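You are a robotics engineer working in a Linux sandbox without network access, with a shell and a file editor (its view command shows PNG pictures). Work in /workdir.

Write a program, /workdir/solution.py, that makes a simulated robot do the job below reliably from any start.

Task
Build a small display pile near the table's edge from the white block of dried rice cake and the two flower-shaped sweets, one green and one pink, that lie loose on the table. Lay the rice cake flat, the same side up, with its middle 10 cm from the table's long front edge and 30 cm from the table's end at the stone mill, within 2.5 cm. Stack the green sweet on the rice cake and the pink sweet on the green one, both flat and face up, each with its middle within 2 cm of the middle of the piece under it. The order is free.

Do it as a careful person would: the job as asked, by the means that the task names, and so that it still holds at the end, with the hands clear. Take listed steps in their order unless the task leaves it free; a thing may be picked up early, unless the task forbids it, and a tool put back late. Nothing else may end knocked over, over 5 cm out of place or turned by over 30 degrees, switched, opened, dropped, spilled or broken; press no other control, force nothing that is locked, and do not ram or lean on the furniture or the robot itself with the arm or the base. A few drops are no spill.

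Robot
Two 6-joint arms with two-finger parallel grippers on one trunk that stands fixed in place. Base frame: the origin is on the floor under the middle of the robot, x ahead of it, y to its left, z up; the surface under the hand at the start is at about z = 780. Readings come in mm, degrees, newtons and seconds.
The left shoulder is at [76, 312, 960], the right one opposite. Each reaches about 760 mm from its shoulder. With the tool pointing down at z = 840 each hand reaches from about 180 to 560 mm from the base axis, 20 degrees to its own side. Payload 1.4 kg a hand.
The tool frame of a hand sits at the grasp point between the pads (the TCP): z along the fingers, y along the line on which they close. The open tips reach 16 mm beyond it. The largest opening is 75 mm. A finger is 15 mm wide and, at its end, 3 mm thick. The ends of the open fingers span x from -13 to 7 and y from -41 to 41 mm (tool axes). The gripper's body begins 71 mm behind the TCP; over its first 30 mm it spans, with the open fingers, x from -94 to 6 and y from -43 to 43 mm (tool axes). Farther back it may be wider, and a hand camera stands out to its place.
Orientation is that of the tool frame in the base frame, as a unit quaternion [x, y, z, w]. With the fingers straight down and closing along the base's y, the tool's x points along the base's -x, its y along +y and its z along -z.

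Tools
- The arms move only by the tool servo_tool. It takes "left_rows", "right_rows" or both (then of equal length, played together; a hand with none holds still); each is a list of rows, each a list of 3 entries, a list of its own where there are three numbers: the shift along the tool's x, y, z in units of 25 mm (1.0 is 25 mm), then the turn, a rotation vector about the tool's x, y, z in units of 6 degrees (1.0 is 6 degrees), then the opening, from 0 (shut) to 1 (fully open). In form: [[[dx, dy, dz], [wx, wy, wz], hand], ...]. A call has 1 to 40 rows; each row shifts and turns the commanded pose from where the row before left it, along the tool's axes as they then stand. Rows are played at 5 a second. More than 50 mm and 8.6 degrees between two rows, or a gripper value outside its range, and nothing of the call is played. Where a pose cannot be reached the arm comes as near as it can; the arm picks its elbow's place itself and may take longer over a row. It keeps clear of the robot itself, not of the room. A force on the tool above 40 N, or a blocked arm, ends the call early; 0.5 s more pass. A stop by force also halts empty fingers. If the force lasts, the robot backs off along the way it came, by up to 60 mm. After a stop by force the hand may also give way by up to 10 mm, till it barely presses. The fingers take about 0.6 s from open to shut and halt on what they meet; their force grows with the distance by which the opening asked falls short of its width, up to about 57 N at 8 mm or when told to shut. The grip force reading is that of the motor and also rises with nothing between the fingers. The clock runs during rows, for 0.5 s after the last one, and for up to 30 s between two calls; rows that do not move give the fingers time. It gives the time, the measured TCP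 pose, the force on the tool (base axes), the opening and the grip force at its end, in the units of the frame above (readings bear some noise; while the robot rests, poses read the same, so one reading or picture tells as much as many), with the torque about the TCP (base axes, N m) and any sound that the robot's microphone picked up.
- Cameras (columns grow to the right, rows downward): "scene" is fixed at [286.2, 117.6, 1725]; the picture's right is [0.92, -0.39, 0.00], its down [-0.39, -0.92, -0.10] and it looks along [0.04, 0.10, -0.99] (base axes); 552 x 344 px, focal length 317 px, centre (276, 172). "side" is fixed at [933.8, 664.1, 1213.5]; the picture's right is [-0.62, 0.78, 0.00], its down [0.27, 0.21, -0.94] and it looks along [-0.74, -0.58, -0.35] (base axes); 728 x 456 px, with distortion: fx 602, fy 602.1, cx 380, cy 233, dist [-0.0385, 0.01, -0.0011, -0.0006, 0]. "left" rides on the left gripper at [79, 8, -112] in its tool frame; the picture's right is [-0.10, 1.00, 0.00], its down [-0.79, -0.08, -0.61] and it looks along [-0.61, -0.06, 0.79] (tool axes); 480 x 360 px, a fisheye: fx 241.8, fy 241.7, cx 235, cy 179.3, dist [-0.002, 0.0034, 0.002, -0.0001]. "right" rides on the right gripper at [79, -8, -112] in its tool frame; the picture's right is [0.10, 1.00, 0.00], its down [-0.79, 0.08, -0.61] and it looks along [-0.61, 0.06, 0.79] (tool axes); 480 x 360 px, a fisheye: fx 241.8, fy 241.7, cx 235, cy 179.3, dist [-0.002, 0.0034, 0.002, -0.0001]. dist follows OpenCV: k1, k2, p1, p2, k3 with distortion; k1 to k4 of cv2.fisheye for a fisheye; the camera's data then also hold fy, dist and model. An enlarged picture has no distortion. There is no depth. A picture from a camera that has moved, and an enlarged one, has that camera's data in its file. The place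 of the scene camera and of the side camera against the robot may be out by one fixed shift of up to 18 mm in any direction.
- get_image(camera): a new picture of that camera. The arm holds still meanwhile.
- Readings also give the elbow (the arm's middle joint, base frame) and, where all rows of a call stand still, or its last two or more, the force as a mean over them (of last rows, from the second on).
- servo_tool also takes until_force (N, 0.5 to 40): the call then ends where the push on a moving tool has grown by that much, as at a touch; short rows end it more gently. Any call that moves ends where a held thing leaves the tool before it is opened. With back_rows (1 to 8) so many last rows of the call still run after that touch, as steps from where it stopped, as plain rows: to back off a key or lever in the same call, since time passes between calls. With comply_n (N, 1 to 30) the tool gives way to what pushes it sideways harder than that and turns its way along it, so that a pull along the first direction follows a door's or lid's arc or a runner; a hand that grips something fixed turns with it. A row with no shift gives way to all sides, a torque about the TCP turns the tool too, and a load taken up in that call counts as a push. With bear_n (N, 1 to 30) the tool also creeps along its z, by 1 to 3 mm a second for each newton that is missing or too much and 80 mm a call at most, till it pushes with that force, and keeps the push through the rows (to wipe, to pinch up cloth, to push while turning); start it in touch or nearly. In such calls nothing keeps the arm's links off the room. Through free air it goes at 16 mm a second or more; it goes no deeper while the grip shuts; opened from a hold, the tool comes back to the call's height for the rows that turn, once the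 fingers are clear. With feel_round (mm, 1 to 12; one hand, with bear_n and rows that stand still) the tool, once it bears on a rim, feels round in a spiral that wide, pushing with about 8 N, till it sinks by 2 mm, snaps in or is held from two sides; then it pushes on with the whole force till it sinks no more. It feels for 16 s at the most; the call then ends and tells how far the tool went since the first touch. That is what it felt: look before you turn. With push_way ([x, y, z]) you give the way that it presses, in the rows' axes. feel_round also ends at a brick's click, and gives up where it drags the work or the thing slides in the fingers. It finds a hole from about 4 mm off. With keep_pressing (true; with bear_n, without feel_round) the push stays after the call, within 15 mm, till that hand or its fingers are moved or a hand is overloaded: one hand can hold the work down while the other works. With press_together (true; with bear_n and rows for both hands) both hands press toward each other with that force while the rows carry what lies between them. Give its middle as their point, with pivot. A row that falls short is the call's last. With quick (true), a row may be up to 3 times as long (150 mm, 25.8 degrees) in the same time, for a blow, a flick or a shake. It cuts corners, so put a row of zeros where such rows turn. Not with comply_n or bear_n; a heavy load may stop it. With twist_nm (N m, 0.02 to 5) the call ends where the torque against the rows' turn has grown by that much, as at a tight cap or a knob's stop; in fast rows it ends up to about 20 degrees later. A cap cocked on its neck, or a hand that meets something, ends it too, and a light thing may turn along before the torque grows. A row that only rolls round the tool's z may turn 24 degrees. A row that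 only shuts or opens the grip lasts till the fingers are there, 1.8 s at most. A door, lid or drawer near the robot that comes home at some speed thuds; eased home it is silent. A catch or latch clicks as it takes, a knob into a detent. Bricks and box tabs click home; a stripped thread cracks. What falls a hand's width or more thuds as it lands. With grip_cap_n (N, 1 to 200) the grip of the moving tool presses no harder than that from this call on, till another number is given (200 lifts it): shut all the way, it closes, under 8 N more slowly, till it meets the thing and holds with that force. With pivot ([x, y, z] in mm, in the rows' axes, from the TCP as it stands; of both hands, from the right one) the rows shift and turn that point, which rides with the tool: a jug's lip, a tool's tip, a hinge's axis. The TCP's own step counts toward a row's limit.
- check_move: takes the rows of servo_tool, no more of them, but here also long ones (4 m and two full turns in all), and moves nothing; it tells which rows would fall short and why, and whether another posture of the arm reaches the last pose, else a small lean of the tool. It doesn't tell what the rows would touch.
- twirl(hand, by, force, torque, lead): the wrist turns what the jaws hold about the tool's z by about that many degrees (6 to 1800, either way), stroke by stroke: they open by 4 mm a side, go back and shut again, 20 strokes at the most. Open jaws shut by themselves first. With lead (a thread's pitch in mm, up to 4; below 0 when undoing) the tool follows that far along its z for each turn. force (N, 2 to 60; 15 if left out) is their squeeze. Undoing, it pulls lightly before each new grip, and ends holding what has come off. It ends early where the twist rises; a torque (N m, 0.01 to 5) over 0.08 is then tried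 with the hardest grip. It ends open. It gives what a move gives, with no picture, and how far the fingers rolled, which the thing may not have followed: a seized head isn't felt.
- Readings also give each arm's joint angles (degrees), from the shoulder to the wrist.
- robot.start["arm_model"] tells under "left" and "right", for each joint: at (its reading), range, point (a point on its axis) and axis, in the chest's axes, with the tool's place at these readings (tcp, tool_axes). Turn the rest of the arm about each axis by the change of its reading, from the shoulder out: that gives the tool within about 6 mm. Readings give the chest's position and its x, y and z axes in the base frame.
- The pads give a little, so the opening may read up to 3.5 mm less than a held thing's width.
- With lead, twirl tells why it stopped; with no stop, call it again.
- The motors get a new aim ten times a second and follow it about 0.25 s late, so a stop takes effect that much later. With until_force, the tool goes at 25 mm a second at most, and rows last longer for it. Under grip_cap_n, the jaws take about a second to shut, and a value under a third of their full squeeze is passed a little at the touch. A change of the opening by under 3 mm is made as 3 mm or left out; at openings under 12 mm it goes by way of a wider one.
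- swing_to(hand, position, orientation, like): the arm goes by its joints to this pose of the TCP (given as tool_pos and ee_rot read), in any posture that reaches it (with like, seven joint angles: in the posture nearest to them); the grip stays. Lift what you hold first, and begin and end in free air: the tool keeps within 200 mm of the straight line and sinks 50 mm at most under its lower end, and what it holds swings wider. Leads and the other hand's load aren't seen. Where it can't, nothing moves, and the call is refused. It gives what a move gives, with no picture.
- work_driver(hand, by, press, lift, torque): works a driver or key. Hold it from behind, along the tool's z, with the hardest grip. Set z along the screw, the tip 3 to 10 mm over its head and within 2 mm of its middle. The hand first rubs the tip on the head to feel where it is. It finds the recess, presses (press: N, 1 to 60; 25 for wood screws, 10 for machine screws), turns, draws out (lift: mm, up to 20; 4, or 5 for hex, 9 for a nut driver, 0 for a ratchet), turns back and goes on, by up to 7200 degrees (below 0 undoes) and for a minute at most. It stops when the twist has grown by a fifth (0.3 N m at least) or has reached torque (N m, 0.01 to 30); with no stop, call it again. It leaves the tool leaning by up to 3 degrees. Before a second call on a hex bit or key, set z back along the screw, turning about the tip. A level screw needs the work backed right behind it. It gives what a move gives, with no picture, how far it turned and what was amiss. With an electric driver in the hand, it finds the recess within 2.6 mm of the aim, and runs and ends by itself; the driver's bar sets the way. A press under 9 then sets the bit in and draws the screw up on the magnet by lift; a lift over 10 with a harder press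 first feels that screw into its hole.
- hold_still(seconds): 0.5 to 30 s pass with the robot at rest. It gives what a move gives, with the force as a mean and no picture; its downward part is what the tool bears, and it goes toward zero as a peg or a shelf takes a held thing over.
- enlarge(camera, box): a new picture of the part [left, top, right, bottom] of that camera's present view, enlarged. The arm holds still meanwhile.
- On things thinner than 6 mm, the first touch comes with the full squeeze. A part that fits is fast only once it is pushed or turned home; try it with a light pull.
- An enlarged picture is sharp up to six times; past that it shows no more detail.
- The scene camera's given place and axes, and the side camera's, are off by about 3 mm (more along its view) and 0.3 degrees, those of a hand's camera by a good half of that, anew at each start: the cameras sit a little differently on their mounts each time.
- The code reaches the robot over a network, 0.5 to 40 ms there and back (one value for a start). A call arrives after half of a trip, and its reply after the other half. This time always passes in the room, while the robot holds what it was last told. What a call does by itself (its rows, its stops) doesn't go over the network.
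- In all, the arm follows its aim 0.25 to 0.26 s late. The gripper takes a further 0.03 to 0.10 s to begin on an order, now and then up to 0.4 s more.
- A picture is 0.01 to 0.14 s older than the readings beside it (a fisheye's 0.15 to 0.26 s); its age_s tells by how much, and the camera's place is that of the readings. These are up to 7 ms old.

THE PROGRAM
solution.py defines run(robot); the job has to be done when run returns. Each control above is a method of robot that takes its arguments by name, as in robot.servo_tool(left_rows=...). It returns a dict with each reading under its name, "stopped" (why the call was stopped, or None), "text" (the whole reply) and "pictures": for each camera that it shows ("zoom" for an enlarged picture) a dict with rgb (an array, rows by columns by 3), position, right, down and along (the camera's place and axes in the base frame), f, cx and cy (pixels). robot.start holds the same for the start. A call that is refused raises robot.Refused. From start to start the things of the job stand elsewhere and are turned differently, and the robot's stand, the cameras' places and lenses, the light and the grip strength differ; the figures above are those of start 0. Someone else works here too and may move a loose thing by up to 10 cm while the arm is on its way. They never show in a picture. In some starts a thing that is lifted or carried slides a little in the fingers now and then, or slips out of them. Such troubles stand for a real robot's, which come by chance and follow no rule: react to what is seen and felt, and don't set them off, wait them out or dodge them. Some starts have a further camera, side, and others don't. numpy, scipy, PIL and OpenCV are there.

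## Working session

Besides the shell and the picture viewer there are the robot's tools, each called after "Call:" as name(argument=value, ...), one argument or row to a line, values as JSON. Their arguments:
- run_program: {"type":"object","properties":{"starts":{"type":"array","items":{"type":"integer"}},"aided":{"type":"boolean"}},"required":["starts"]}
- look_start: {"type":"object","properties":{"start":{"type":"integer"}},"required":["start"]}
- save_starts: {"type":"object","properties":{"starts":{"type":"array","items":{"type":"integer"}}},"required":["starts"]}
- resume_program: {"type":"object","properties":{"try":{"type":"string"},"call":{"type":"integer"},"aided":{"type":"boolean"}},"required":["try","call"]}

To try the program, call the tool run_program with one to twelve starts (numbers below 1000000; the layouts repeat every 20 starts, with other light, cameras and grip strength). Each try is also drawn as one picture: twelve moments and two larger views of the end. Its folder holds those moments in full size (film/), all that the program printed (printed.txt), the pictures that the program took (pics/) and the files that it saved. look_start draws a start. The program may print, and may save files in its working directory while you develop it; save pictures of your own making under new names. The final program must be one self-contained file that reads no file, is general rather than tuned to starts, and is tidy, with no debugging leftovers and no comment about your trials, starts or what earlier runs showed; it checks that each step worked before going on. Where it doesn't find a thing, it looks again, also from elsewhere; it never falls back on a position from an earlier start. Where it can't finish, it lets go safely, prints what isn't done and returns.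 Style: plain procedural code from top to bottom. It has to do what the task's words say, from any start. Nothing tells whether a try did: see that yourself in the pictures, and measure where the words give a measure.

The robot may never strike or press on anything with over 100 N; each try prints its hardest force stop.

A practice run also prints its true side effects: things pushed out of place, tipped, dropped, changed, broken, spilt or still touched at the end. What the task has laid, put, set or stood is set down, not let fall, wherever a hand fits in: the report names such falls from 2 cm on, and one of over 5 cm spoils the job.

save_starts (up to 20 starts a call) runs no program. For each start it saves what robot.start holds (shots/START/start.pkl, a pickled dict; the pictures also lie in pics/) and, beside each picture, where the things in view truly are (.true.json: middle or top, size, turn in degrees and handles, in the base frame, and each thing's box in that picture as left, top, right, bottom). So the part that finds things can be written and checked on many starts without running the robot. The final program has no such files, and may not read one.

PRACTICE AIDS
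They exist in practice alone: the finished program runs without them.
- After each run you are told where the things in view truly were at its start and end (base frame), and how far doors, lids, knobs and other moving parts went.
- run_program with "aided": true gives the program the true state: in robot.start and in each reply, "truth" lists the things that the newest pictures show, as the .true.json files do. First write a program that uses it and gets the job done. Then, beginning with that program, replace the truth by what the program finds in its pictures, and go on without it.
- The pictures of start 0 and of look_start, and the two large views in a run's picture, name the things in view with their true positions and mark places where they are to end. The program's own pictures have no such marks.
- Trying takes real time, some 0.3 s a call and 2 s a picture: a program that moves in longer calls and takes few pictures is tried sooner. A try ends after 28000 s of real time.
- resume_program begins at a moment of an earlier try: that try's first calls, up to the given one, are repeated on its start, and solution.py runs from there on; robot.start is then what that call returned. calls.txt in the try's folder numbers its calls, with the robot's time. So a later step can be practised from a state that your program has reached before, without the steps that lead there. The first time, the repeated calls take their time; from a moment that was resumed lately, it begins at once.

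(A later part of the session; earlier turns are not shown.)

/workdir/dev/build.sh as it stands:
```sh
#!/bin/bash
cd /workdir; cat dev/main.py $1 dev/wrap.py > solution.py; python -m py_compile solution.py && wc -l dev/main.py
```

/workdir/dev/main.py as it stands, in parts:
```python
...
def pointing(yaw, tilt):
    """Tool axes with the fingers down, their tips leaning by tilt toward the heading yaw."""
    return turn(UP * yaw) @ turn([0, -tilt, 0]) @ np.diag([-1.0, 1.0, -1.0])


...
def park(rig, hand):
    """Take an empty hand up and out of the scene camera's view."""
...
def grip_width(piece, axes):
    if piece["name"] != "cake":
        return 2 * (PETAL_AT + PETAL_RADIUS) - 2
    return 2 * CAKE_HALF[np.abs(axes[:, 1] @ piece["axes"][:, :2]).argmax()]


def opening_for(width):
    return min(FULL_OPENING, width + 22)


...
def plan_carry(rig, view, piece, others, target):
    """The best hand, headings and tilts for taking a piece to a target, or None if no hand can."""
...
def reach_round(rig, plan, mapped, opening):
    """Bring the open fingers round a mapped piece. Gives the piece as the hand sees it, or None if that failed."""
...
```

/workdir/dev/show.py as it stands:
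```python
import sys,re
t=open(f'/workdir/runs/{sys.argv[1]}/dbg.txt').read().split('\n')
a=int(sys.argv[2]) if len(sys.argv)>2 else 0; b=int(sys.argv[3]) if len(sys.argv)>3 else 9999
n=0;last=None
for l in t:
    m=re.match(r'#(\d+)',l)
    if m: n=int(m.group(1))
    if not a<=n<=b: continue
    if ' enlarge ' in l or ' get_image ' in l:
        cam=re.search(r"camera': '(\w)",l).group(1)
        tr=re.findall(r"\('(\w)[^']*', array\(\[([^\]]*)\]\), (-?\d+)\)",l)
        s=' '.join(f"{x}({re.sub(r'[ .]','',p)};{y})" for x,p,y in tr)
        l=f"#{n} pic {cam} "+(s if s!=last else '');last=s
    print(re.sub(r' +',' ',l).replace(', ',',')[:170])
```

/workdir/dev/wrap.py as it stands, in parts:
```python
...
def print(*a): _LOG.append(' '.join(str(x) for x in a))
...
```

```bash
cd /workdir && python dev/show.py 026_start256 0 60 | grep -v '^G' | cut -c1-170 | head -70; python dev/show.py 026_start16 0 40 | grep -v '^G' | cut -c1-170 | head -60
```

```text
#1 t2.6 l rows10 [ 279. 518.5 1002.5] F[-0.4,-1.3,-0.6] w75.0 g0.0 j[-45,18,0,79,83,90,0] 
#2 t5.5 r rows12 [ 278.7 -519.6 1001.6] F[-4.0,4.1,-2.5] w75.0 g0.1 j[-45,18,0,78,83,90,0] 
#3 pic s d(403,211,787;133) p(472,80,786;56) p(415,99,786;-119)
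#4 pic s 
 > find_in cake [405.2 199.4 780. ] up[-0. -0.1] yaw133 s0.66 c0.03 d0
#5 pic s 
 > find_in pink [417.5 88.7 780. ] up[-0. -0.] yaw26 s0.89 c0.02 d1
#6 pic s 
 > find_in green [473.7 67.6 780. ] up[-0. -0.] yaw56 s0.91 c0.07 d1
#7 t10.6 r rows11 [ 393.3 -200.8 984.2] F[-3.4,0.0,-2.5] w33.0 g0.1 j[16,27,0,70,82,89,6] 
#8 pic r 
#9 pic r 
 > find_in cake [431.8 223. 794.3] up[-3.9 -4. ] yaw131 s0.80 c0.07 d0
#10 pic r 
 > find_in pink [437.9 110.6 791.7] up[-3.1 -3.8] yaw23 s0.85 c0.01 d1
#11 pic r 
 > find_in green [493.6 87.7 796.2] up[-3.4 -3.5] yaw54 s0.87 c0.07 d1
#12 t13.8 r rows3 [ 372.5 -148.8 976.5] F[5.0,0.7,1.4] w0.0 g0.0 j[23,27,0,72,82,90,22] 
#13 pic r 
#14 pic r 
 > find_in cake [428.4 224.5 797.8] up[-4. -4.6] yaw131 s0.78 c0.05 d0
#15 pic r 
 > find_in pink [435. 111.8 795.1] up[-3.3 -4.1] yaw23 s0.87 c0.01 d1
#16 pic r 
 > find_in green [489.6 88. 797.4] up[-3.1 -3.5] yaw54 s0.86 c0.07 d1
#17 t17.3 r rows4 [ 380.1 -249.9 981.2] F[0.2,1.6,-1.3] w0.0 g0.0 j[10,21,0,79,80,90,-9] 
#18 pic r 
#19 pic r 
 > find_in cake [437.5 222.3 792.2] up[-4.2 -4. ] yaw131 s0.73 c0.05 d0
#20 pic r 
 > find_in pink [443.7 107.4 792.2] up[-4. -3.7] yaw23 s0.85 c0.01 d1
#21 pic r 
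 > find_in green [497.4 81.2 796.5] up[-3.2 -3. ] yaw54 s0.88 c0.06 d1
#22 t20.9 r rows4 [ 411.2 -223.5 986.5] F[-5.9,-1.3,-1.9] w0.0 g0.0 j[11,29,0,66,84,90,11] 
#23 pic r 
#24 pic r 
 > find_in cake [434.2 222.9 792.1] up[-4.2 -3.8] yaw131 s0.75 c0.05 d0
#25 pic r 
 > find_in pink [440.6 107.5 792.7] up[-3.8 -3.2] yaw23 s0.87 c0.01 d1
#26 pic r 
 > find_in green [496.4 86.5 793.1] up[-3.3 -3.3] yaw54 s0.84 c0.07 d1
#27 t25.3 r rows9 [ 276.7 -516.3 999. ] F[-3.1,3.5,-3.2] w74.8 g0.1 j[-45,18,0,80,83,90,1] 
 > end_by_hand -426.9131515409495
 > find_goal [ 422.8 -124.9 780. ]
 > next_step [cake,[ 422.8 -124.9 780. ],None]
#28 check_move {'left_rows': [[[3.567432340939016,-4.828279232141713,1.5052841174913143],[1.380694217807387,-2.2111500383071965,4.970366684988147],1.0],[[1.09652186656856
 > plan_carry {'yaw': 42.8,'tilt': 30.0,'place_tilt': 30.0,'approach': 30.0,'cost': 7.3,'hand': 'left','place_yaw': -49.5,'lift': 37.3}
#29 t28.3 l rows11 [325.2 221.8 928.2] F[1.1,0.1,1.9] w75.0 g0.1 j[16,-16,0,132,33,89,0] 
#30 t30.9 l rows10 [364.9 165.8 867.4] F[1.1,1.3,0.7] w75.0 g0.0 j[31,13,0,117,41,118,72] 
#31 pic l 
 > find_in cake [402.5 199.1 786. ] up[-3.4 1.6] yaw133 s0.86 c0.05 d0
#32 t33.2 l rows5 [388.1 185.4 849. ] F[-0.1,-0.1,1.6] w75.0 g0.1 j[27,14,0,121,30,119,67] 
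#33 pic l 
 > find_in cake [402.8 202.9 785.5] up[-4.7 0.7] yaw134 s0.71 c0.05 d0
#34 t34.7 l rows4 [395.9 198.5 820.8] F[-0.9,-0.6,1.8] w75.0 g0.1 j[24,17,0,125,20,119,64] 
#35 pic l 
 > find_in cake [402.1 204.9 784.6] up[-4.8 0.8] yaw134 s0.71 c0.05 d0
#36 t36.4 l rows5 [395.3 201.1 803.8] F[-1.2,0.5,1.8] w75.0 g0.1 j[24,20,0,126,17,119,64] 
#37 pic l 
 > find_in cake [402.8 207. 784.8] up[-4.6 1. ] yaw134 s0.64 c0.06 d0
 > reach_round cake [402.8 207. 784.8] up[-4.6 1. ] yaw134 s0.64 c0.06 d0
#38 t190.5 l rows4 [392. 204.1 846.3] F[0.5,-0.1,-2.8] w74.8 g0.0 j[24,14,0,122,28,119,64] 
#39 t191.4 l rows2 [391.7 204.4 853.4] F[-0.4,0.7,-2.7] w74.8 g0.0 j[24,13,0,121,30,119,64] 
#40 t194.0 l rows10 [338.3 223.1 938.7] F[0.5,-1.1,-2.3] w74.8 g0.0 j[16,-15,0,130,33,90,0] 
#41 t196.7 l rows11 [ 281.3 519.2 1004.4] F[-3.3,-4.4,-2.7] w74.8 g0.1 j[-45,18,0,78,84,89,0] 
#42 pic s d(414,226,787;133) p(472,80,786;56) p(415,99,786;-119)
#43 pic s 
 > find_in cake [416.3 214.8 780. ] up[-0. -0.1] yaw133 s0.66 c0.03 d0
#44 pic s 
 > find_in pink [417.5 88.7 780. ] up[-0. -0.] yaw25 s0.90 c0.02 d1
#1 t2.2 l rows8 [ 279.8 519.3 1002.4] F[-4.0,-3.7,-3.5] w75.1 g0.2 j[-45,18,0,78,83,90,0] 
#2 t4.9 r rows11 [ 280.3 -516.1 1001.8] F[-5.4,5.0,-2.9] w75.1 g0.1 j[-44,18,0,79,83,90,1] 
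#3 pic s d(403,211,787;133) p(472,80,786;56) p(415,99,786;-119)
#4 pic s 
 > find_in cake [401. 202.2 780. ] up[ 0. -0.1] yaw133 s0.87 c0.03 d0
#5 pic s 
 > find_in pink [413. 91.7 780. ] up[-0. 0.] yaw25 s0.93 c0.03 d1
#6 pic s 
 > find_in green [469. 71. 780.] up[0. 0.] yaw56 s0.86 c0.08 d1
 > find_goal [ 418.8 -126.7 780. ]
 > next_step [cake,[ 418.8 -126.7 780. ],None]
#7 check_move {'left_rows': [[[3.5822367759275333,-4.744805630130108,1.5212687712854684],[1.3573189197074145,-2.243036563712408,4.938499637294114],1.0],[[1.17326725603368
 > plan_carry {'yaw': -47.1,'tilt': 30.0,'place_tilt': 30.0,'approach': 30.0,'cost': 8.6,'hand': 'left','place_yaw': -49.9,'lift': 37.4}
#8 t10.2 l rows11 [321.1 223.7 925.1] F[1.9,0.3,1.6] w62.9 g0.1 j[16,-16,0,134,33,89,0] 
#9 t11.9 l rows6 [364.3 240.5 868.7] F[-3.0,-0.4,-0.6] w62.9 g0.0 j[6,1,0,132,24,71,-38] 
#10 pic l 
 > find_in cake [406.8 211.9 791.3] up[-3.5 1.9] yaw133 s0.88 c0.04 d0
#11 t14.2 l rows4 [391.6 231.1 851.2] F[-1.3,0.1,1.2] w62.9 g0.1 j[6,6,0,132,14,70,-36] 
#12 pic l d(473,189,787;125) p(472,80,786;56) p(415,99,786;-119)
 > find_in None
 > reach_round None
#13 t16.2 l rows6 [321.4 225.2 922. ] F[1.2,0.8,0.7] w62.9 g0.1 j[16,-17,0,135,32,89,0] 
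#14 t17.9 l rows6 [361.2 241.4 871.9] F[-3.8,-0.6,-0.1] w62.9 g0.1 j[6,0,0,131,26,71,-37] 
#15 pic l 
 > find_in None
 > reach_round None
#16 t20.7 l rows7 [315.5 246.4 951.6] F[0.3,0.4,-2.8] w62.9 g0.0 j[11,-20,0,129,41,89,0] 
#17 t23.5 l rows11 [ 280.5 518.6 1006.3] F[-1.9,-2.6,-1.3] w75.1 g0.0 j[-45,18,0,77,84,90,0] 
#18 pic s 
#19 pic s 
 > find_in cake [471. 180. 780.] up[ 0. -0.] yaw126 s0.87 c0.03 d0
#20 pic s 
 > find_in pink [413. 91.7 780. ] up[-0. 0.] yaw25 s0.93 c0.03 d1
#21 pic s 
 > find_in green [469. 71. 780.] up[0. 0.] yaw56 s0.85 c0.08 d1
#22 t28.4 l rows11 [389.9 204.4 929.1] F[-3.6,1.5,-0.5] w62.9 g0.1 j[16,0,0,119,32,89,0] 
#23 t30.1 l rows6 [435.6 219.3 867.1] F[-3.7,0.3,-0.5] w62.9 g0.1 j[8,16,0,114,26,72,-35] 
#24 pic l 
 > find_in cake [477.4 188.7 791.5] up[-3.7 1.9] yaw126 s0.89 c0.03 d0
#25 t32.4 l rows4 [459.7 206.9 848.7] F[-4.4,0.0,0.7] w62.9 g0.1 j[8,22,0,112,20,68,-41] 
#26 pic l 
 > find_in cake [476.3 189.2 789.6] up[-3.7 2.2] yaw126 s0.88 c0.04 d0
#27 t34.0 l rows4 [472.4 194.3 826.5] F[-1.2,1.4,1.4] w62.9 g0.1 j[9,26,0,112,15,68,-40] 
#28 pic l 
 > find_in cake [475.7 186.2 789. ] up[-3.6 2.1] yaw126 s0.81 c0.03 d0
#29 t35.7 l rows5 [473.3 190.7 812.4] F[-0.6,1.3,1.8] w62.9 g0.1 j[10,28,0,112,12,68,-40] 
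#30 pic l 
 > find_in cake [474.3 185.8 788. ] up[-3.6 2.2] yaw126 s0.78 c0.01 d0
#31 t37.0 l rows3 [470.9 191.3 807.6] F[-0.5,0.7,1.4] w62.9 g0.1 j[10,29,0,113,12,68,-39] 
#32 pic l 
 > find_in cake [474.5 185.6 787.7] up[-3.4 2. ] yaw126 s0.80 c0.03 d0
 > reach_round cake [474.5 185.6 787.7] up[-3.4 2. ] yaw126 s0.80 c0.03 d0
#33 t256.2 l rows4 [465.3 191.7 846.3] F[-1.3,1.7,-2.3] w59.9 g0.1 j[10,24,0,109,22,69,-39] 
#34 t257.7 l rows2 [466.1 192. 854.7] F[4.5,-1.1,-1.5] w59.9 g0.1 j[10,23,0,108,24,69,-39] 
#35 t260.1 l rows7 [412.6 202.6 944. ] F[2.7,-0.4,1.3] w62.9 g0.0 j[15,1,0,115,31,90,0] 
#36 t262.8 l rows11 [276.7 519.2 999.4] F[-3.5,-2.8,-2.2] w75.1 g0.1 j[-45,18,0,80,82,90,0] 
#37 pic s d(475,185,787;125) p(472,80,786;56) p(415,99,786;-119)
#38 pic s 
 > find_in cake [475.1 177.5 780. ] up[ 0. -0.] yaw126 s0.67 c0.03 d0
#39 pic s 
```

```bash
cd /workdir/dev && cat > p_grip.py <<'E'

class Done(BaseException): pass
def fingers(rig, hand, openings, **options):
    r = rig['robot'].r.servo_tool(**{hand + '_rows': [[[0,0,0],[0,0,0], o / 75] for o in openings]}, **options)
    t = r['time'] - rig['read']['time']
    rig['read'] = r
    return r[hand+'_gripper_width'], r[hand+'_grip_force'], round(t, 1), int(bool(r['stopped']))
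LONG = True
_holds = holds
def holds(piece):
    return [h for h in _holds(piece) if (grip_width(piece, pointing(h['yaw'], 0)) > 50) == LONG]
def find_goal(rig, view, pieces):
    rig['leeway'] = 5
    return np.array([370., -100, 780])
def next_step(rig, pieces, goal):
    return 'cake', pieces['cake']['foot'] + [0, -50, 0], None
def take_step(rig, view, pieces, goal, name, target, below):
    plan = plan_carry(rig, view, pieces['cake'], [pieces[k] for k in pieces if k != 'cake'], target)
    if not plan: raise Done
    hand = plan['hand']; width = 60 if LONG else 40
    rng = np.random.default_rng(len(_LOG))
    if reach_round(rig, plan, pieces['cake'], opening_for(width)):
        for cycle in range(30):
            wide = 75 if LONG or cycle % 2 else 62
            cap = (2, 3)[cycle // 2 % 2]
            fingers(rig, hand, [wide - rng.uniform(0, 2)])
            a = fingers(rig, hand, [0] * 6, grip_cap_n=cap)
            print('G', width, wide, cap, *a)
            if a[0] < width * 0.77 or a[1] > 14:
                print('BROKE', fingers(rig, hand, [0] * 3)); raise Done
        rig['blocks'] = rig.get('blocks', 0) + 1
        fingers(rig, hand, [opening_for(width)])
    park(rig, hand)
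    if rig.get('blocks') == 10: raise Done
    return True
_run0 = run
def run(robot):
    try: _run0(robot)
    except Done: pass
E
./build.sh dev/p_grip.py
```

```text
941 dev/main.py
```

Call:
run_program(
  starts=[720,722,723,724,727,728],
  aided=true,
)

```text
start 720: the program ran to its end; ended at 1347 s after 819 calls; force stops 0; side effects: none; picture: runs/028_start720/film.png
truly, at the start (base frame, mm): dried rice cake middle [491.0, 127.0, 787.0], turned 112.0 degrees; table front strip top [460.0, 380.0, 780.0], turned -90.0 degrees; pressed sugar sweet middle [529.0, -61.0, 786.0], turned 80.0 degrees; pressed sugar sweet middle [505.0, 36.0, 786.0], turned 40.0 degrees; teaspoon middle [615.0, 180.0, 787.0], turned -84.0 degrees; tin lid middle [680.0, -70.0, 859.0], turned -98.0 degrees; tin lid middle [680.0, -280.0, 859.0], turned -98.0 degrees; wooden paddle middle [625.0, 382.0, 784.0], turned -86.0 degrees; soybean tin middle [680.0, -70.0, 822.0], turned -98.0 degrees; soybean flour tin middle [680.0, -280.0, 822.0], turned -98.0 degrees
truly, at the end (base frame, mm): dried rice cake middle [439.0, 87.0, 787.0], turned 99.0 degrees; table front strip top [460.0, 380.0, 780.0], turned -90.0 degrees; pressed sugar sweet middle [529.0, -61.0, 786.0], turned 80.0 degrees; pressed sugar sweet middle [505.0, 36.0, 786.0], turned 40.0 degrees; wooden paddle middle [625.0, 382.0, 784.0], turned -86.0 degrees; tin lid middle [705.0, 460.0, 859.0], turned -98.0 degrees
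truly, parts that move: kitchen timer dial turns from 0 (shut) to 355 (open) degrees: 0 at the start, 0 to 0 on the way, 0 at the end; induction plate heat dial turns from 210 (shut) to 0 (open) degrees: 210 at the start, 210 to 210 on the way, 210 at the end
624 lines; #209 t1346.9 l rows12 [ 281.1  517.5 1004.3] F[-3.6, -3.7, -3.0] w74.9 g0.1 j[-45, 18, 0, 78, 84, 89, -1]

start 722: the program ran to its end; ended at 1362 s after 826 calls; force stops 0; side effects: none; picture: runs/028_start722/film.png
truly, at the start (base frame, mm): dried rice cake middle [336.0, 22.0, 787.0], turned 90.0 degrees; table front strip top [460.0, 330.0, 780.0], turned -90.0 degrees; pressed sugar sweet middle [555.0, -95.0, 786.0], turned -13.0 degrees; pressed sugar sweet middle [437.0, -12.0, 786.0], turned 162.0 degrees; teaspoon middle [615.0, 130.0, 787.0], turned -84.0 degrees; wooden paddle middle [625.0, 332.0, 784.0], turned -86.0 degrees; tin lid middle [680.0, -120.0, 859.0], turned -98.0 degrees; kitchen timer dial middle [710.0, 240.0, 828.0], turned to 0.0 degrees (shut 0.0, open 355.0); soybean tin middle [680.0, -120.0, 822.0], turned -98.0 degrees; kitchen timer middle [710.0, 240.0, 797.0], turned -90.0 degrees
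truly, at the end (base frame, mm): dried rice cake middle [434.0, 53.0, 787.0], turned 107.0 degrees; table front strip top [460.0, 330.0, 780.0], turned -90.0 degrees; pressed sugar sweet middle [555.0, -95.0, 786.0], turned -13.0 degrees; pressed sugar sweet middle [437.0, -12.0, 786.0], turned 162.0 degrees; kitchen scale tare button middle [682.0, 510.0, 799.0], slid to -0.0 (shut 0.0, open 2.0)
truly, parts that move: kitchen timer dial turns from 0 (shut) to 355 (open) degrees: 0 at the start, 0 to 0 on the way, 0 at the end; kitchen scale tare button slides from 0 (shut) to 2 (open) mm: -0 at the start, -0 to -0 on the way, -0 at the end; induction plate heat dial turns from 210 (shut) to 0 (open) degrees: 210 at the start, 210 to 210 on the way, 210 at the end
633 lines; #216 t1362.0 r rows14 [ 282.6 -521.7  999.9] F[-3.1, 2.6, -2.1] w74.9 g0.1 j[-46, 19, 0, 78, 83, 88, -1]

start 723: the program ran to its end; ended at 1384 s after 861 calls; force stops 0; side effects: none; picture: runs/028_start723/film.png
truly, at the start (base frame, mm): dried rice cake middle [521.0, 207.0, 787.0], turned -140.0 degrees; table front strip top [460.0, 380.0, 780.0], turned -90.0 degrees; pressed sugar sweet middle [552.0, 53.0, 786.0], turned -15.0 degrees; pressed sugar sweet middle [340.0, 149.0, 786.0], turned -179.0 degrees; tin lid middle [680.0, -70.0, 859.0], turned -98.0 degrees; teaspoon middle [615.0, 180.0, 787.0], turned -84.0 degrees; soybean tin middle [680.0, -70.0, 822.0], turned -98.0 degrees; wooden paddle middle [625.0, 382.0, 784.0], turned -86.0 degrees; tin lid middle [680.0, -280.0, 859.0], turned -98.0 degrees; kitchen timer dial middle [710.0, 290.0, 828.0], turned to 0.0 degrees (shut 0.0, open 355.0); soybean flour tin middle [680.0, -280.0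, 822.0], turned -98.0 degrees; kitchen timer middle [710.0, 290.0, 797.0], turned -90.0 degrees
truly, at the end (base frame, mm): dried rice cake middle [488.0, 213.0, 787.0], turned -147.0 degrees; table front strip top [460.0, 380.0, 780.0], turned -90.0 degrees; pressed sugar sweet middle [552.0, 53.0, 786.0], turned -15.0 degrees; pressed sugar sweet middle [340.0, 149.0, 786.0], turned -179.0 degrees; wooden paddle middle [625.0, 382.0, 784.0], turned -86.0 degrees
truly, parts that move: kitchen timer dial turns from 0 (shut) to 355 (open) degrees: 0 at the start, 0 to 0 on the way, 0 at the end; induction plate heat dial turns from 210 (shut) to 0 (open) degrees: 210 at the start, 210 to 210 on the way, 210 at the end; kitchen scale tare button slides from 0 (shut) to 2 (open) mm: -0 at the start, -0 to -0 on the way, -0 at the end
676 lines; #251 t1384.2 l rows10 [ 276.8  514.8 1007.7] F[-4.5, -2.9, -2.4] w74.5 g0.0 j[-45, 17, 0, 79, 84, 89, 0]

start 724: the program ran to its end; ended at 1373 s after 848 calls; force stops 0; side effects: none; picture: runs/028_start724/film.png
truly, at the start (base frame, mm): dried rice cake middle [360.0, 138.0, 787.0], turned 80.0 degrees; table front strip top [410.0, 280.0, 780.0], turned -90.0 degrees; pressed sugar sweet middle [502.0, -26.0, 786.0], turned 49.0 degrees; pressed sugar sweet middle [386.0, -37.0, 786.0], turned -138.0 degrees; tin lid middle [630.0, -170.0, 859.0], turned -98.0 degrees; soybean tin middle [630.0, -170.0, 822.0], turned -98.0 degrees; teaspoon middle [565.0, 80.0, 787.0], turned -84.0 degrees; tin lid middle [630.0, -380.0, 859.0], turned -98.0 degrees; wooden paddle middle [575.0, 282.0, 784.0], turned -86.0 degrees; soybean flour tin middle [630.0, -380.0, 822.0], turned -98.0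 degrees
truly, at the end (base frame, mm): dried rice cake middle [440.0, 116.0, 787.0], turned 78.0 degrees; table front strip top [410.0, 280.0, 780.0], turned -90.0 degrees; pressed sugar sweet middle [502.0, -26.0, 786.0], turned 49.0 degrees; pressed sugar sweet middle [386.0, -37.0, 786.0], turned -138.0 degrees; tin lid middle [630.0, -380.0, 859.0], turned -98.0 degrees; soybean flour tin middle [630.0, -380.0, 822.0], turned -98.0 degrees; wooden paddle middle [575.0, 282.0, 784.0], turned -86.0 degrees
truly, parts that move: kitchen timer dial turns from 0 (shut) to 355 (open) degrees: 0 at the start, 0 to 0 on the way, 0 at the end
653 lines; #238 t1372.9 l rows12 [ 282.2  520.  1001.8] F[-1.8, -4.8, -3.0] w75.1 g0.0 j[-45, 19, 0, 77, 83, 89, -1]

start 727: the program ran to its end; ended at 1473 s after 886 calls; force stops 0; side effects: none; picture: runs/028_start727/film.png
truly, at the start (base frame, mm): dried rice cake middle [422.0, 169.0, 787.0], turned -13.0 degrees; table front strip top [410.0, 330.0, 780.0], turned -90.0 degrees; pressed sugar sweet middle [483.0, -12.0, 786.0], turned 142.0 degrees; pressed sugar sweet middle [460.0, 49.0, 786.0], turned -28.0 degrees; teaspoon middle [565.0, 130.0, 787.0], turned -84.0 degrees; wooden paddle middle [575.0, 332.0, 784.0], turned -86.0 degrees; tin lid middle [630.0, -120.0, 859.0], turned -98.0 degrees; kitchen timer dial middle [660.0, 240.0, 828.0], turned to 0.0 degrees (shut 0.0, open 355.0); soybean tin middle [630.0, -120.0, 822.0], turned -98.0 degrees; kitchen timer middle [660.0, 240.0, 797.0], turned -90.0 degrees; tin lid middle [655.0, 410.0, 859.0], turned -98.0 degrees; tin lid middle [630.0, -330.0, 859.0], turned -98.0 degrees; matcha tin middle [655.0, 410.0, 822.0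], turned -98.0 degrees; soybean flour tin middle [630.0, -330.0, 822.0], turned -98.0 degrees; induction plate heat dial middle [739.0, 90.0, 817.0], turned to 210.0 degrees (shut 210.0, open 0.0)
truly, at the end (base frame, mm): dried rice cake middle [404.0, 219.0, 787.0], turned -14.0 degrees; table front strip top [410.0, 330.0, 780.0], turned -90.0 degrees; pressed sugar sweet middle [483.0, -12.0, 786.0], turned 142.0 degrees; pressed sugar sweet middle [460.0, 49.0, 786.0], turned -28.0 degrees; kitchen scale tare button middle [632.0, 510.0, 799.0], slid to -0.0 (shut 0.0, open 2.0); tin lid middle [630.0, -330.0, 859.0], turned -98.0 degrees; wooden paddle middle [575.0, 332.0, 784.0], turned -86.0 degrees; soybean flour tin middle [630.0, -330.0, 822.0], turned -98.0 degrees
truly, parts that move: kitchen timer dial turns from 0 (shut) to 355 (open) degrees: 0 at the start, 0 to 0 on the way, 0 at the end; induction plate heat dial turns from 210 (shut) to 0 (open) degrees: 210 at the start, 210 to 210 on the way, 210 at the end; kitchen scale tare button slides from 0 (shut) to 2 (open) mm: -0 at the start, -0 to -0 on the way, -0 at the end
709 lines; #276 t1473.2 l rows10 [ 282.1  519.4 1004.1] F[-2.7, -2.0, -1.8] w75.0 g0.0 j[-45, 19, 0, 77, 84, 89, -1]

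start 728: the program ran to its end; ended at 1346 s after 799 calls; force stops 0; side effects: none; picture: runs/028_start728/film.png
truly, at the start (base frame, mm): dried rice cake middle [293.0, 203.0, 787.0], turned -71.0 degrees; table front strip top [360.0, 380.0, 780.0], turned -90.0 degrees; pressed sugar sweet middle [427.0, 69.0, 786.0], turned 169.0 degrees; pressed sugar sweet middle [279.0, 2.0, 786.0], turned -119.0 degrees; tin lid middle [580.0, -70.0, 859.0], turned -98.0 degrees; teaspoon middle [515.0, 180.0, 787.0], turned -84.0 degrees; soybean tin middle [580.0, -70.0, 822.0], turned -98.0 degrees; tin lid middle [580.0, -280.0, 859.0], turned -98.0 degrees; soybean flour tin middle [580.0, -280.0, 822.0], turned -98.0 degrees; wooden paddle middle [525.0, 382.0, 784.0], turned -86.0 degrees; kitchen timer dial middle [610.0, 290.0, 828.0], turned to 0.0 degrees (shut 0.0, open 355.0); kitchen timer middle [610.0, 290.0, 797.0], turned -90.0 degrees; small dish middle [708.0, -180.0, 792.0], turned -90.0 degrees; induction plate heat dial middle [689.0, 140.0, 817.0], turned to 210.0 degrees (shut 210.0, open 0.0)
truly, at the end (base frame, mm): dried rice cake middle [295.0, 273.0, 787.0], turned -79.0 degrees; table front strip top [360.0, 380.0, 780.0], turned -90.0 degrees; pressed sugar sweet middle [427.0, 69.0, 786.0], turned 169.0 degrees; pressed sugar sweet middle [279.0, 2.0, 786.0], turned -119.0 degrees; tin lid middle [605.0, 460.0, 859.0], turned -98.0 degrees; kitchen scale tare button middle [582.0, 560.0, 799.0], slid to -0.0 (shut 0.0, open 2.0); wooden paddle middle [525.0, 382.0, 784.0], turned -86.0 degrees; matcha tin middle [605.0, 460.0, 822.0], turned -98.0 degrees; tin lid middle [580.0, -280.0, 859.0],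 turned -98.0 degrees; soybean flour tin middle [580.0, -280.0, 822.0], turned -98.0 degrees
truly, parts that move: kitchen timer dial turns from 0 (shut) to 355 (open) degrees: 0 at the start, 0 to 0 on the way, 0 at the end; induction plate heat dial turns from 210 (shut) to 0 (open) degrees: 210 at the start, 210 to 210 on the way, 210 at the end; kitchen scale tare button slides from 0 (shut) to 2 (open) mm: -0 at the start, -0 to -0 on the way, -0 at the end
599 lines; #189 t1345.9 l rows9 [ 280.3  516.3 1003.9] F[-2.8, -3.9, -2.9] w74.9 g0.0 j[-45, 18, 0, 78, 84, 89, -1]
```

```bash
cd /workdir; python dev/score.py 028 | cut -c1-250; python - <<'E'
import glob,re,numpy as np
np.set_printoptions(suppress=True,precision=1)
for f in sorted(glob.glob(f'/workdir/runs/028_*/dbg.txt')):
    A=np.array([[float(x) for x in l.split()[1:]] for l in open(f).read().split('\n') if l.startswith('G ')])
    for cap in (2,3):
        B=A[A[:,2]==cap]
        print(f.split('/')[3],cap,len(B),'w',np.percentile(B[:,3],[0,1,10,50,90,100]),'g',np.percentile(B[:,4],[0,10,50,90,99,100]),'t',np.percentile(B[:,5],[0,50,100]))
E
```

```text
720 cake:l15!R cake:l15 cake:l15 cake:l15 cake:l15 cake:l15 cake:l15 cake:l15 cake:l15 cake:l15 cake:l15 
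722 cake:l15!R cake:l15 cake:r22 cake:r15 cake:r15 cake:r15 cake:r15 cake:r15 cake:r15 cake:r15 cake:r15 
723 cake:l15 cake:l15 cake:l15 cake:l15 cake:l15 cake:l15 cake:l15 cake:l15 cake:l15 cake:l15 
724 cake:l15 cake:l15 cake:l15 cake:l15 cake:l15 cake:l15 cake:l15 cake:l15 cake:l15 cake:l15 
727 cake:l15 cake:l15 cake:l15 cake:l15 cake:l15 cake:l15 cake:l15 cake:l15 cake:l15!R cake:l15 cake:l15 
728 cake:l15!R cake:l5 cake:l5 cake:l5 cake:l15 cake:l15 cake:l15 cake:l15 cake:l15 cake:l15 cake:l15 
028_start720 2 160 w [51.5 51.9 53.  54.6 57.7 59.7] g [1.  1.5 2.1 2.7 3.4 4.4] t [2.5 2.7 3.3]
028_start720 3 140 w [48.4 49.5 51.1 53.  54.6 58.9] g [0.5 2.1 2.8 3.9 5.  7.1] t [2.5 2.8 3.5]
028_start722 2 160 w [49.  51.4 52.5 53.5 55.6 59.8] g [1.  1.5 2.2 3.  3.7 6.5] t [2.5 2.7 3.5]
028_start722 3 140 w [47.6 49.6 51.4 52.5 54.3 59.1] g [1.7 2.2 2.9 3.8 5.5 7.8] t [2.5 2.7 3.4]
028_start723 2 160 w [49.9 51.9 53.  54.6 58.1 60.1] g [0.7 1.3 2.  2.8 3.5 4.7] t [2.5 2.7 3.4]
028_start723 3 140 w [49.5 49.7 51.5 52.6 54.2 59.7] g [ 1.3  1.9  2.9  3.6  5.5 12. ] t [2.5 2.7 3.5]
028_start724 2 160 w [51.3 51.3 52.4 53.7 54.7 55.4] g [1.3 1.8 2.3 3.2 3.8 3.9] t [2.5 2.7 3.4]
028_start724 3 140 w [50.3 50.3 51.3 52.4 53.7 54.1] g [ 1.4  2.2  3.   3.9  4.8 10.2] t [2.5 2.7 3.3]
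028_start727 2 160 w [51.5 51.5 52.4 53.5 54.9 59.9] g [1.  1.6 2.3 3.4 3.9 4. ] t [2.5 2.8 3.3]
028_start727 3 140 w [47.9 50.2 51.5 52.4 54.  54.9] g [1.2 2.2 3.1 3.8 5.3 7.5] t [2.5 2.8 3.7]
028_start728 2 160 w [49.9 50.8 52.3 53.5 58.1 59.8] g [1.  1.6 2.3 3.1 4.1 5. ] t [2.5 2.7 3.5]
028_start728 3 140 w [48.7 49.5 50.4 51.8 54.  60. ] g [1.6 2.1 3.3 4.4 6.7 9.3] t [2.5 2.8 3.8]
```

```bash
cd /workdir/dev && sed -i 's/cap = (2, 3)\[cycle \/\/ 2 % 2\]/cap = (4, 5)[cycle % 3 == 2]/' p_grip.py && grep -n 'cap = ' p_grip.py && ./build.sh dev/p_grip.py
```

```text
25:            cap = (4, 5)[cycle % 3 == 2]
941 dev/main.py
```

Call:
run_program(
  starts=[721,725,729,730,731,733],
  aided=true,
)

```text
start 721: the program ran to its end; ended at 678 s after 388 calls; force stops 0; side effects: rice cake is still touched; picture: runs/029_start721/film.png
truly, at the start (base frame, mm): dried rice cake middle [337.0, 60.0, 787.0], turned 106.0 degrees; table front strip top [410.0, 280.0, 780.0], turned -90.0 degrees; pressed sugar sweet middle [474.0, -27.0, 786.0], turned -83.0 degrees; pressed sugar sweet middle [343.0, -20.0, 786.0], turned -137.0 degrees; tin lid middle [630.0, -170.0, 859.0], turned -98.0 degrees; soybean tin middle [630.0, -170.0, 822.0], turned -98.0 degrees; tin lid middle [630.0, -380.0, 859.0], turned -98.0 degrees; soybean flour tin middle [630.0, -380.0, 822.0], turned -98.0 degrees; teaspoon middle [565.0, 80.0, 787.0], turned -84.0 degrees; wooden paddle middle [575.0, 282.0, 784.0], turned -86.0 degrees; kitchen timer dial middle [660.0, 190.0, 828.0], turned to 0.0 degrees (shut 0.0, open 355.0)
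truly, at the end (base frame, mm): dried rice cake middle [351.0, 49.0, 787.0], turned 107.0 degrees; table front strip top [410.0, 280.0, 780.0], turned -90.0 degrees; pressed sugar sweet middle [474.0, -27.0, 786.0], turned -83.0 degrees; pressed sugar sweet middle [343.0, -20.0, 786.0], turned -137.0 degrees; teaspoon middle [565.0, 80.0, 787.0], turned -84.0 degrees; wooden paddle middle [575.0, 282.0, 784.0], turned -86.0 degrees; kitchen timer middle [660.0, 190.0, 797.0], turned -90.0 degrees; kitchen timer dial middle [660.0, 190.0, 828.0], turned to 0.0 degrees (shut 0.0, open 355.0); soybean tin middle [630.0, -170.0, 822.0], turned -98.0 degrees; tin lid middle [630.0, -170.0, 859.0], turned -98.0 degrees; induction plate heat dial middle [739.0, 40.0, 817.0], turned to 210.0 degrees (shut 210.0, open 0.0); kitchen scale tare button middle [632.0, 460.0, 799.0], slid to -0.0 (shut 0.0, open 2.0); tin lid middle [655.0, 360.0, 859.0], turned -98.0 degrees; matcha tin middle [655.0, 360.0, 822.0], turned -98.0 degrees
truly, parts that move: kitchen timer dial turns from 0 (shut) to 355 (open) degrees: 0 at the start, 0 to 0 on the way, 0 at the end; kitchen scale tare button slides from 0 (shut) to 2 (open) mm: -0 at the start, -0 to -0 on the way, -0 at the end; induction plate heat dial turns from 210 (shut) to 0 (open) degrees: 210 at the start, 210 to 210 on the way, 210 at the end
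296 lines; BROKE (46.3, 6.9, 1.1, 0)

start 725: the program ran to its end; ended at 1199 s after 826 calls; force stops 0; side effects: none; picture: runs/029_start725/film.png
truly, at the start (base frame, mm): dried rice cake middle [317.0, 81.0, 787.0], turned -128.0 degrees; table front strip top [360.0, 280.0, 780.0], turned -90.0 degrees; pressed sugar sweet middle [418.0, 31.0, 786.0], turned -58.0 degrees; pressed sugar sweet middle [387.0, -108.0, 786.0], turned 152.0 degrees; tin lid middle [580.0, -170.0, 859.0], turned -98.0 degrees; soybean tin middle [580.0, -170.0, 822.0], turned -98.0 degrees; tin lid middle [580.0, -380.0, 859.0], turned -98.0 degrees; teaspoon middle [515.0, 80.0, 787.0], turned -84.0 degrees; soybean flour tin middle [580.0, -380.0, 822.0], turned -98.0 degrees; wooden paddle middle [525.0, 282.0, 784.0], turned -86.0 degrees; small dish middle [708.0, -280.0, 792.0], turned -90.0 degrees; kitchen timer dial middle [610.0, 190.0, 828.0], turned to 0.0 degrees (shut 0.0, open 355.0); induction plate heat dial middle [689.0, 40.0, 817.0], turned to 210.0 degrees (shut 210.0, open 0.0); kitchen timer middle [610.0, 190.0, 797.0], turned -90.0 degrees
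truly, at the end (base frame, mm): dried rice cake middle [342.0, 46.0, 787.0], turned -131.0 degrees; table front strip top [360.0, 280.0, 780.0], turned -90.0 degrees; pressed sugar sweet middle [418.0, 31.0, 786.0], turned -58.0 degrees; pressed sugar sweet middle [387.0, -108.0, 786.0], turned 152.0 degrees; tin lid middle [580.0, -380.0, 859.0], turned -98.0 degrees; kitchen scale tare button middle [582.0, 460.0, 799.0], slid to -0.0 (shut 0.0, open 2.0); soybean flour tin middle [580.0, -380.0, 822.0], turned -98.0 degrees; tin lid middle [605.0, 360.0, 859.0], turned -98.0 degrees; matcha tin middle [605.0, 360.0, 822.0], turned -98.0 degrees; wooden paddle middle [525.0, 282.0, 784.0], turned -86.0 degrees; kitchen scale middle [665.0, 520.0, 789.0], turned -87.0 degrees
truly, parts that move: kitchen timer dial turns from 0 (shut) to 355 (open) degrees: 0 at the start, 0 to 0 on the way, 0 at the end; induction plate heat dial turns from 210 (shut) to 0 (open) degrees: 210 at the start, 210 to 210 on the way, 210 at the end; kitchen scale tare button slides from 0 (shut) to 2 (open) mm: -0 at the start, -0 to -0 on the way, -0 at the end
889 lines; The pile isn't finished: the pieces didn't stay where they were put

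start 729: the program ran to its end; ended at 1379 s after 819 calls; force stops 0; side effects: none; picture: runs/029_start729/film.png
truly, at the start (base frame, mm): dried rice cake middle [391.0, 187.0, 787.0], turned 42.0 degrees; table front strip top [460.0, 330.0, 780.0], turned -90.0 degrees; pressed sugar sweet middle [550.0, 99.0, 786.0], turned -121.0 degrees; pressed sugar sweet middle [366.0, 88.0, 786.0], turned 117.0 degrees; teaspoon middle [615.0, 130.0, 787.0], turned -84.0 degrees; wooden paddle middle [625.0, 332.0, 784.0], turned -86.0 degrees; tin lid middle [680.0, -120.0, 859.0], turned -98.0 degrees; soybean tin middle [680.0, -120.0, 822.0], turned -98.0 degrees; kitchen timer dial middle [710.0, 240.0, 828.0], turned to 0.0 degrees (shut 0.0, open 355.0); kitchen timer middle [710.0, 240.0, 797.0], turned -90.0 degrees; tin lid middle [705.0, 410.0, 859.0], turned -98.0 degrees; tin lid middle [680.0, -330.0, 859.0], turned -98.0 degrees; matcha tin middle [705.0, 410.0, 822.0], turned -98.0 degrees; soybean flour tin middle [680.0, -330.0, 822.0], turned -98.0 degrees
truly, at the end (base frame, mm): dried rice cake middle [426.0, 33.0, 787.0], turned 27.0 degrees; table front strip top [460.0, 330.0, 780.0], turned -90.0 degrees; pressed sugar sweet middle [550.0, 99.0, 786.0], turned -121.0 degrees; pressed sugar sweet middle [355.0, 83.0, 786.0], turned 119.0 degrees
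truly, parts that move: kitchen timer dial turns from 0 (shut) to 355 (open) degrees: 0 at the start, 0 to 0 on the way, 0 at the end; kitchen scale tare button slides from 0 (shut) to 2 (open) mm: -0 at the start, -0 to -0 on the way, -0 at the end; induction plate heat dial turns from 210 (shut) to 0 (open) degrees: 210 at the start, 210 to 210 on the way, 210 at the end
623 lines; #209 t1379.0 l rows13 [ 280.7  516.7 1005.4] F[-3.4, -2.9, -2.5] w74.9 g0.1 j[-45, 17, 0, 79, 83, 89, 0]

start 730: the program ran to its end; ended at 1141 s after 742 calls; force stops 1, the hardest at 40 N; side effects: rice cake is still touched; picture: runs/029_start730/film.png
truly, at the start (base frame, mm): dried rice cake middle [260.0, 99.0, 787.0], turned -34.0 degrees; table front strip top [360.0, 330.0, 780.0], turned -90.0 degrees; pressed sugar sweet middle [375.0, -5.0, 786.0], turned 86.0 degrees; pressed sugar sweet middle [248.0, 20.0, 786.0], turned 172.0 degrees; teaspoon middle [515.0, 130.0, 787.0], turned -84.0 degrees; wooden paddle middle [525.0, 332.0, 784.0], turned -86.0 degrees; kitchen timer dial middle [610.0, 240.0, 828.0], turned to 0.0 degrees (shut 0.0, open 355.0); kitchen timer middle [610.0, 240.0, 797.0], turned -90.0 degrees; tin lid middle [580.0, -120.0, 859.0], turned -98.0 degrees; soybean tin middle [580.0, -120.0, 822.0], turned -98.0 degrees; tin lid middle [580.0, -330.0, 859.0], turned -98.0 degrees; tin lid middle [605.0, 410.0, 859.0], turned -98.0 degrees; induction plate heat dial middle [689.0, 90.0, 817.0], turned to 210.0 degrees (shut 210.0, open 0.0); matcha tin middle [605.0, 410.0, 822.0], turned -98.0 degrees; soybean flour tin middle [580.0, -330.0, 822.0], turned -98.0 degrees; kitchen scale tare button middle [582.0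, 510.0, 799.0], slid to -0.0 (shut 0.0, open 2.0)
truly, at the end (base frame, mm): dried rice cake middle [233.0, 74.0, 787.0], turned -30.0 degrees; table front strip top [360.0, 330.0, 780.0], turned -90.0 degrees; pressed sugar sweet middle [375.0, -5.0, 786.0], turned 86.0 degrees; pressed sugar sweet middle [248.0, 20.0, 786.0], turned 172.0 degrees; teaspoon middle [515.0, 130.0, 787.0], turned -84.0 degrees; kitchen scale tare button middle [582.0, 510.0, 799.0], slid to -0.0 (shut 0.0, open 2.0); tin lid middle [605.0, 410.0, 859.0], turned -98.0 degrees; wooden paddle middle [525.0, 332.0, 784.0], turned -86.0 degrees; matcha tin middle [605.0, 410.0, 822.0], turned -98.0 degrees; soybean tin middle [580.0, -120.0, 822.0], turned -98.0 degrees; tin lid middle [580.0, -120.0, 859.0], turned -98.0 degrees; kitchen timer middle [610.0, 240.0, 797.0], turned -90.0 degrees; kitchen timer dial middle [610.0, 240.0, 828.0], turned to 0.0 degrees (shut 0.0, open 355.0); kitchen scale middle [665.0, 570.0, 789.0], turned -87.0 degrees
truly, parts that move: kitchen timer dial turns from 0 (shut) to 355 (open) degrees: 0 at the start, 0 to 0 on the way, 0 at the end; induction plate heat dial turns from 210 (shut) to 0 (open) degrees: 210 at the start, 210 to 210 on the way, 210 at the end; kitchen scale tare button slides from 0 (shut) to 2 (open) mm: -0 at the start, -0 to -0 on the way, -0 at the end
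668 lines; BROKE (49.0, 6.0, 1.1, 0)

start 731: the program ran to its end; ended at 577 s after 342 calls; force stops 0; side effects: rice cake is still touched; picture: runs/029_start731/film.png
truly, at the start (base frame, mm): dried rice cake middle [325.0, 133.0, 787.0], turned 91.0 degrees; table front strip top [360.0, 380.0, 780.0], turned -90.0 degrees; pressed sugar sweet middle [375.0, 51.0, 786.0], turned -82.0 degrees; pressed sugar sweet middle [248.0, 38.0, 786.0], turned 133.0 degrees; tin lid middle [580.0, -70.0, 859.0], turned -98.0 degrees; soybean tin middle [580.0, -70.0, 822.0], turned -98.0 degrees; teaspoon middle [515.0, 180.0, 787.0], turned -84.0 degrees; tin lid middle [580.0, -280.0, 859.0], turned -98.0 degrees; wooden paddle middle [525.0, 382.0, 784.0], turned -86.0 degrees; soybean flour tin middle [580.0, -280.0, 822.0], turned -98.0 degrees; kitchen timer dial middle [610.0, 290.0, 828.0], turned to 0.0 degrees (shut 0.0, open 355.0); kitchen timer middle [610.0, 290.0, 797.0], turned -90.0 degrees; tin lid middle [605.0, 460.0, 859.0], turned -98.0 degrees; matcha tin middle [605.0, 460.0, 822.0], turned -98.0 degrees; induction plate heat dial middle [689.0, 140.0, 817.0], turned to 210.0 degrees (shut 210.0, open 0.0); small dish middle [708.0, -180.0, 792.0], turned -90.0 degrees
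truly, at the end (base frame, mm): dried rice cake middle [340.0, 134.0, 787.0], turned 92.0 degrees; table front strip top [360.0, 380.0, 780.0], turned -90.0 degrees; pressed sugar sweet middle [375.0, 51.0, 786.0], turned -82.0 degrees; pressed sugar sweet middle [248.0, 38.0, 786.0], turned 133.0 degrees; teaspoon middle [515.0, 180.0, 787.0], turned -84.0 degrees; wooden paddle middle [525.0, 382.0, 784.0], turned -86.0 degrees; kitchen timer middle [610.0, 290.0, 797.0], turned -90.0 degrees; kitchen timer dial middle [610.0, 290.0, 828.0], turned to 0.0 degrees (shut 0.0, open 355.0); soybean tin middle [580.0, -70.0, 822.0], turned -98.0 degrees; tin lid middle [580.0, -70.0, 859.0], turned -98.0 degrees; induction plate heat dial middle [689.0, 140.0, 817.0], turned to 210.0 degrees (shut 210.0, open 0.0); tin lid middle [580.0, -280.0, 859.0], turned -98.0 degrees; matcha tin middle [605.0, 460.0, 822.0], turned -98.0 degrees; soybean flour tin middle [580.0, -280.0, 822.0], turned -98.0 degrees; tin lid middle [605.0, 460.0, 859.0], turned -98.0 degrees
truly, parts that move: kitchen timer dial turns from 0 (shut) to 355 (open) degrees: 0 at the start, 0 to 0 on the way, 0 at the end; induction plate heat dial turns from 210 (shut) to 0 (open) degrees: 210 at the start, 210 to 210 on the way, 210 at the end; kitchen scale tare button slides from 0 (shut) to 2 (open) mm: -0 at the start, -0 to -0 on the way, -0 at the end
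271 lines; BROKE (49.2, 4.9, 1.1, 0)

start 733: the program ran to its end; ended at 597 s after 353 calls; force stops 0; side effects: rice cake is still touched; picture: runs/029_start733/film.png
truly, at the start (base frame, mm): dried rice cake middle [420.0, 22.0, 787.0], turned 16.0 degrees; table front strip top [410.0, 330.0, 780.0], turned -90.0 degrees; pressed sugar sweet middle [500.0, -92.0, 786.0], turned -4.0 degrees; pressed sugar sweet middle [334.0, -57.0, 786.0], turned 100.0 degrees; tin lid middle [630.0, -120.0, 859.0], turned -98.0 degrees; teaspoon middle [565.0, 130.0, 787.0], turned -84.0 degrees; soybean tin middle [630.0, -120.0, 822.0], turned -98.0 degrees; tin lid middle [630.0, -330.0, 859.0], turned -98.0 degrees; soybean flour tin middle [630.0, -330.0, 822.0], turned -98.0 degrees
truly, at the end (base frame, mm): dried rice cake middle [426.0, 35.0, 787.0], turned 16.0 degrees; table front strip top [410.0, 330.0, 780.0], turned -90.0 degrees; pressed sugar sweet middle [500.0, -92.0, 786.0], turned -4.0 degrees; pressed sugar sweet middle [334.0, -57.0, 786.0], turned 100.0 degrees; teaspoon middle [565.0, 130.0, 787.0], turned -84.0 degrees; soybean tin middle [630.0, -120.0, 822.0], turned -98.0 degrees; tin lid middle [630.0, -120.0, 859.0], turned -98.0 degrees; kitchen timer middle [660.0, 240.0, 797.0], turned -90.0 degrees; kitchen timer dial middle [660.0, 240.0, 828.0], turned to 0.0 degrees (shut 0.0, open 355.0); wooden paddle middle [575.0, 332.0, 784.0], turned -86.0 degrees; soybean flour tin middle [630.0, -330.0, 822.0], turned -98.0 degrees; tin lid middle [630.0, -330.0, 859.0], turned -98.0 degrees; small dish middle [758.0, -230.0, 792.0], turned -90.0 degrees; matcha tin middle [655.0, 410.0, 822.0], turned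 -98.0 degrees; tin lid middle [655.0, 410.0, 859.0], turned -98.0 degrees
truly, parts that move: kitchen scale tare button slides from 0 (shut) to 2 (open) mm: -0 at the start, -0 to -0 on the way, -0 at the end; kitchen timer dial turns from 0 (shut) to 355 (open) degrees: 0 at the start, 0 to 0 on the way, 0 at the end
274 lines; BROKE (50.6, 3.0, 1.1, 0)
```

```bash
cd /workdir; python dev/score.py 029 | cut -c1-250; grep -B1 BROKE runs/029*/dbg.txt; python - <<'E'
import glob,re,numpy as np
np.set_printoptions(suppress=True,precision=1)
for f in sorted(glob.glob(f'/workdir/runs/029_*/dbg.txt')):
    A=np.array([[float(x) for x in l.split()[1:]] for l in open(f).read().split('\n') if l.startswith('G ')])
    for cap in (4,5):
        B=A[A[:,2]==cap]
        if len(B): print(f.split('/')[3],cap,len(B),'w',np.percentile(B[:,3],[0,1,10,50,90,100]),'g',np.percentile(B[:,4],[0,10,50,90,99,100]),'t',np.percentile(B[:,5],[0,50,100]))
E
```

```text
721 cake:r15 cake:r15 cake:r15 cake:r15 cake:r15 
725 cake:l15 cake:l15 cake:l15 cake:l15 cake:l15 cake:l15!R cake:l15 cake:l15!R cake:l15!R cake:l15!R cake:l15!R cake:l15!R cake:l15!R cake:l15!R cake:l15!R cake:l15!R cake:l15!R cake:l15!R cake:l15!R cake:l15!R cake:l15!R cake:l15!R cake:l15!R cake:
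729 cake:l15!R cake:l15 cake:l15 cake:l15 cake:l15 cake:l15 cake:l15 cake:l15 cake:l15 cake:l15 cake:l15 
730 cake:r15 cake:r15 cake:r15 cake:r15 cake:r15 cake:r15 cake:r15 cake:r15!R cake:r5!R cake:r5!R cake:r5 {'short by'}
731 cake:l15 cake:l15 cake:l15 cake:l15 cake:l15 
733 cake:l15 cake:l15 cake:l15 cake:l15 cake:l15 
runs/029_start721/dbg.txt-G 60 75 4 48.3 19.1 3.5 0
runs/029_start721/dbg.txt:BROKE (46.3, 6.9, 1.1, 0)
--
runs/029_start730/dbg.txt-G 60 75 4 52.1 16.2 3.4 0
runs/029_start730/dbg.txt:BROKE (49.0, 6.0, 1.1, 0)
--
runs/029_start731/dbg.txt-G 60 75 4 52.2 22.3 3.3 0
runs/029_start731/dbg.txt:BROKE (49.2, 4.9, 1.1, 0)
--
runs/029_start733/dbg.txt-G 60 75 4 52.9 14.7 3.2 0
runs/029_start733/dbg.txt:BROKE (50.6, 3.0, 1.1, 0)
029_start721 4 96 w [47.7 48.3 49.2 50.5 52.5 56.2] g [ 1.3  2.6  3.9  5.5  7.4 19.1] t [2.5 2.9 3.6]
029_start721 5 47 w [47.9 48.  48.5 49.7 51.2 51.7] g [2.7 2.9 4.9 6.1 6.6 7. ] t [2.5 2.9 3.4]
029_start725 4 120 w [48.6 49.1 50.  51.3 54.4 59.8] g [1.9 2.7 3.6 4.7 6.1 6.6] t [2.5 2.8 3.6]
029_start725 5 60 w [47.9 48.1 49.  49.6 50.8 52. ] g [2.6 3.8 5.  6.1 6.8 6.9] t [2.6 2.9 3.7]
029_start729 4 200 w [49.  49.6 50.7 51.9 52.8 53.2] g [0.6 2.8 3.4 4.3 5.6 6.5] t [2.5 2.8 3.5]
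029_start729 5 100 w [49.  49.3 49.7 50.5 51.4 52.4] g [2.8 3.6 4.5 5.3 5.8 6.3] t [2.5 2.9 3.4]
029_start730 4 155 w [48.7 49.5 49.9 51.1 52.4 53. ] g [ 2.4  3.   3.8  5.   6.4 16.2] t [2.5 2.8 3.5]
029_start730 5 77 w [48.  48.3 49.  49.9 51.6 52.4] g [2.5 3.9 5.1 6.2 7.2 7.6] t [2.5 2.9 3.4]
029_start731 4 81 w [48.4 48.6 49.6 50.8 52.4 54.8] g [ 2.   2.5  3.7  4.9 11.7 22.3] t [2.5 2.9 3.6]
029_start731 5 40 w [47.2 47.2 48.2 49.3 50.8 51.4] g [3.  3.2 4.8 6.  7.5 7.7] t [2.5 2.9 4. ]
029_start733 4 86 w [47.9 48.7 49.8 51.3 52.4 52.9] g [ 1.8  2.9  3.6  4.6  8.3 14.7] t [2.5 2.9 3.5]
029_start733 5 42 w [47.5 47.8 49.1 50.3 51.  52.7] g [2.6 3.5 4.5 5.5 6.1 6.2] t [2.5 2.9 3.3]
```

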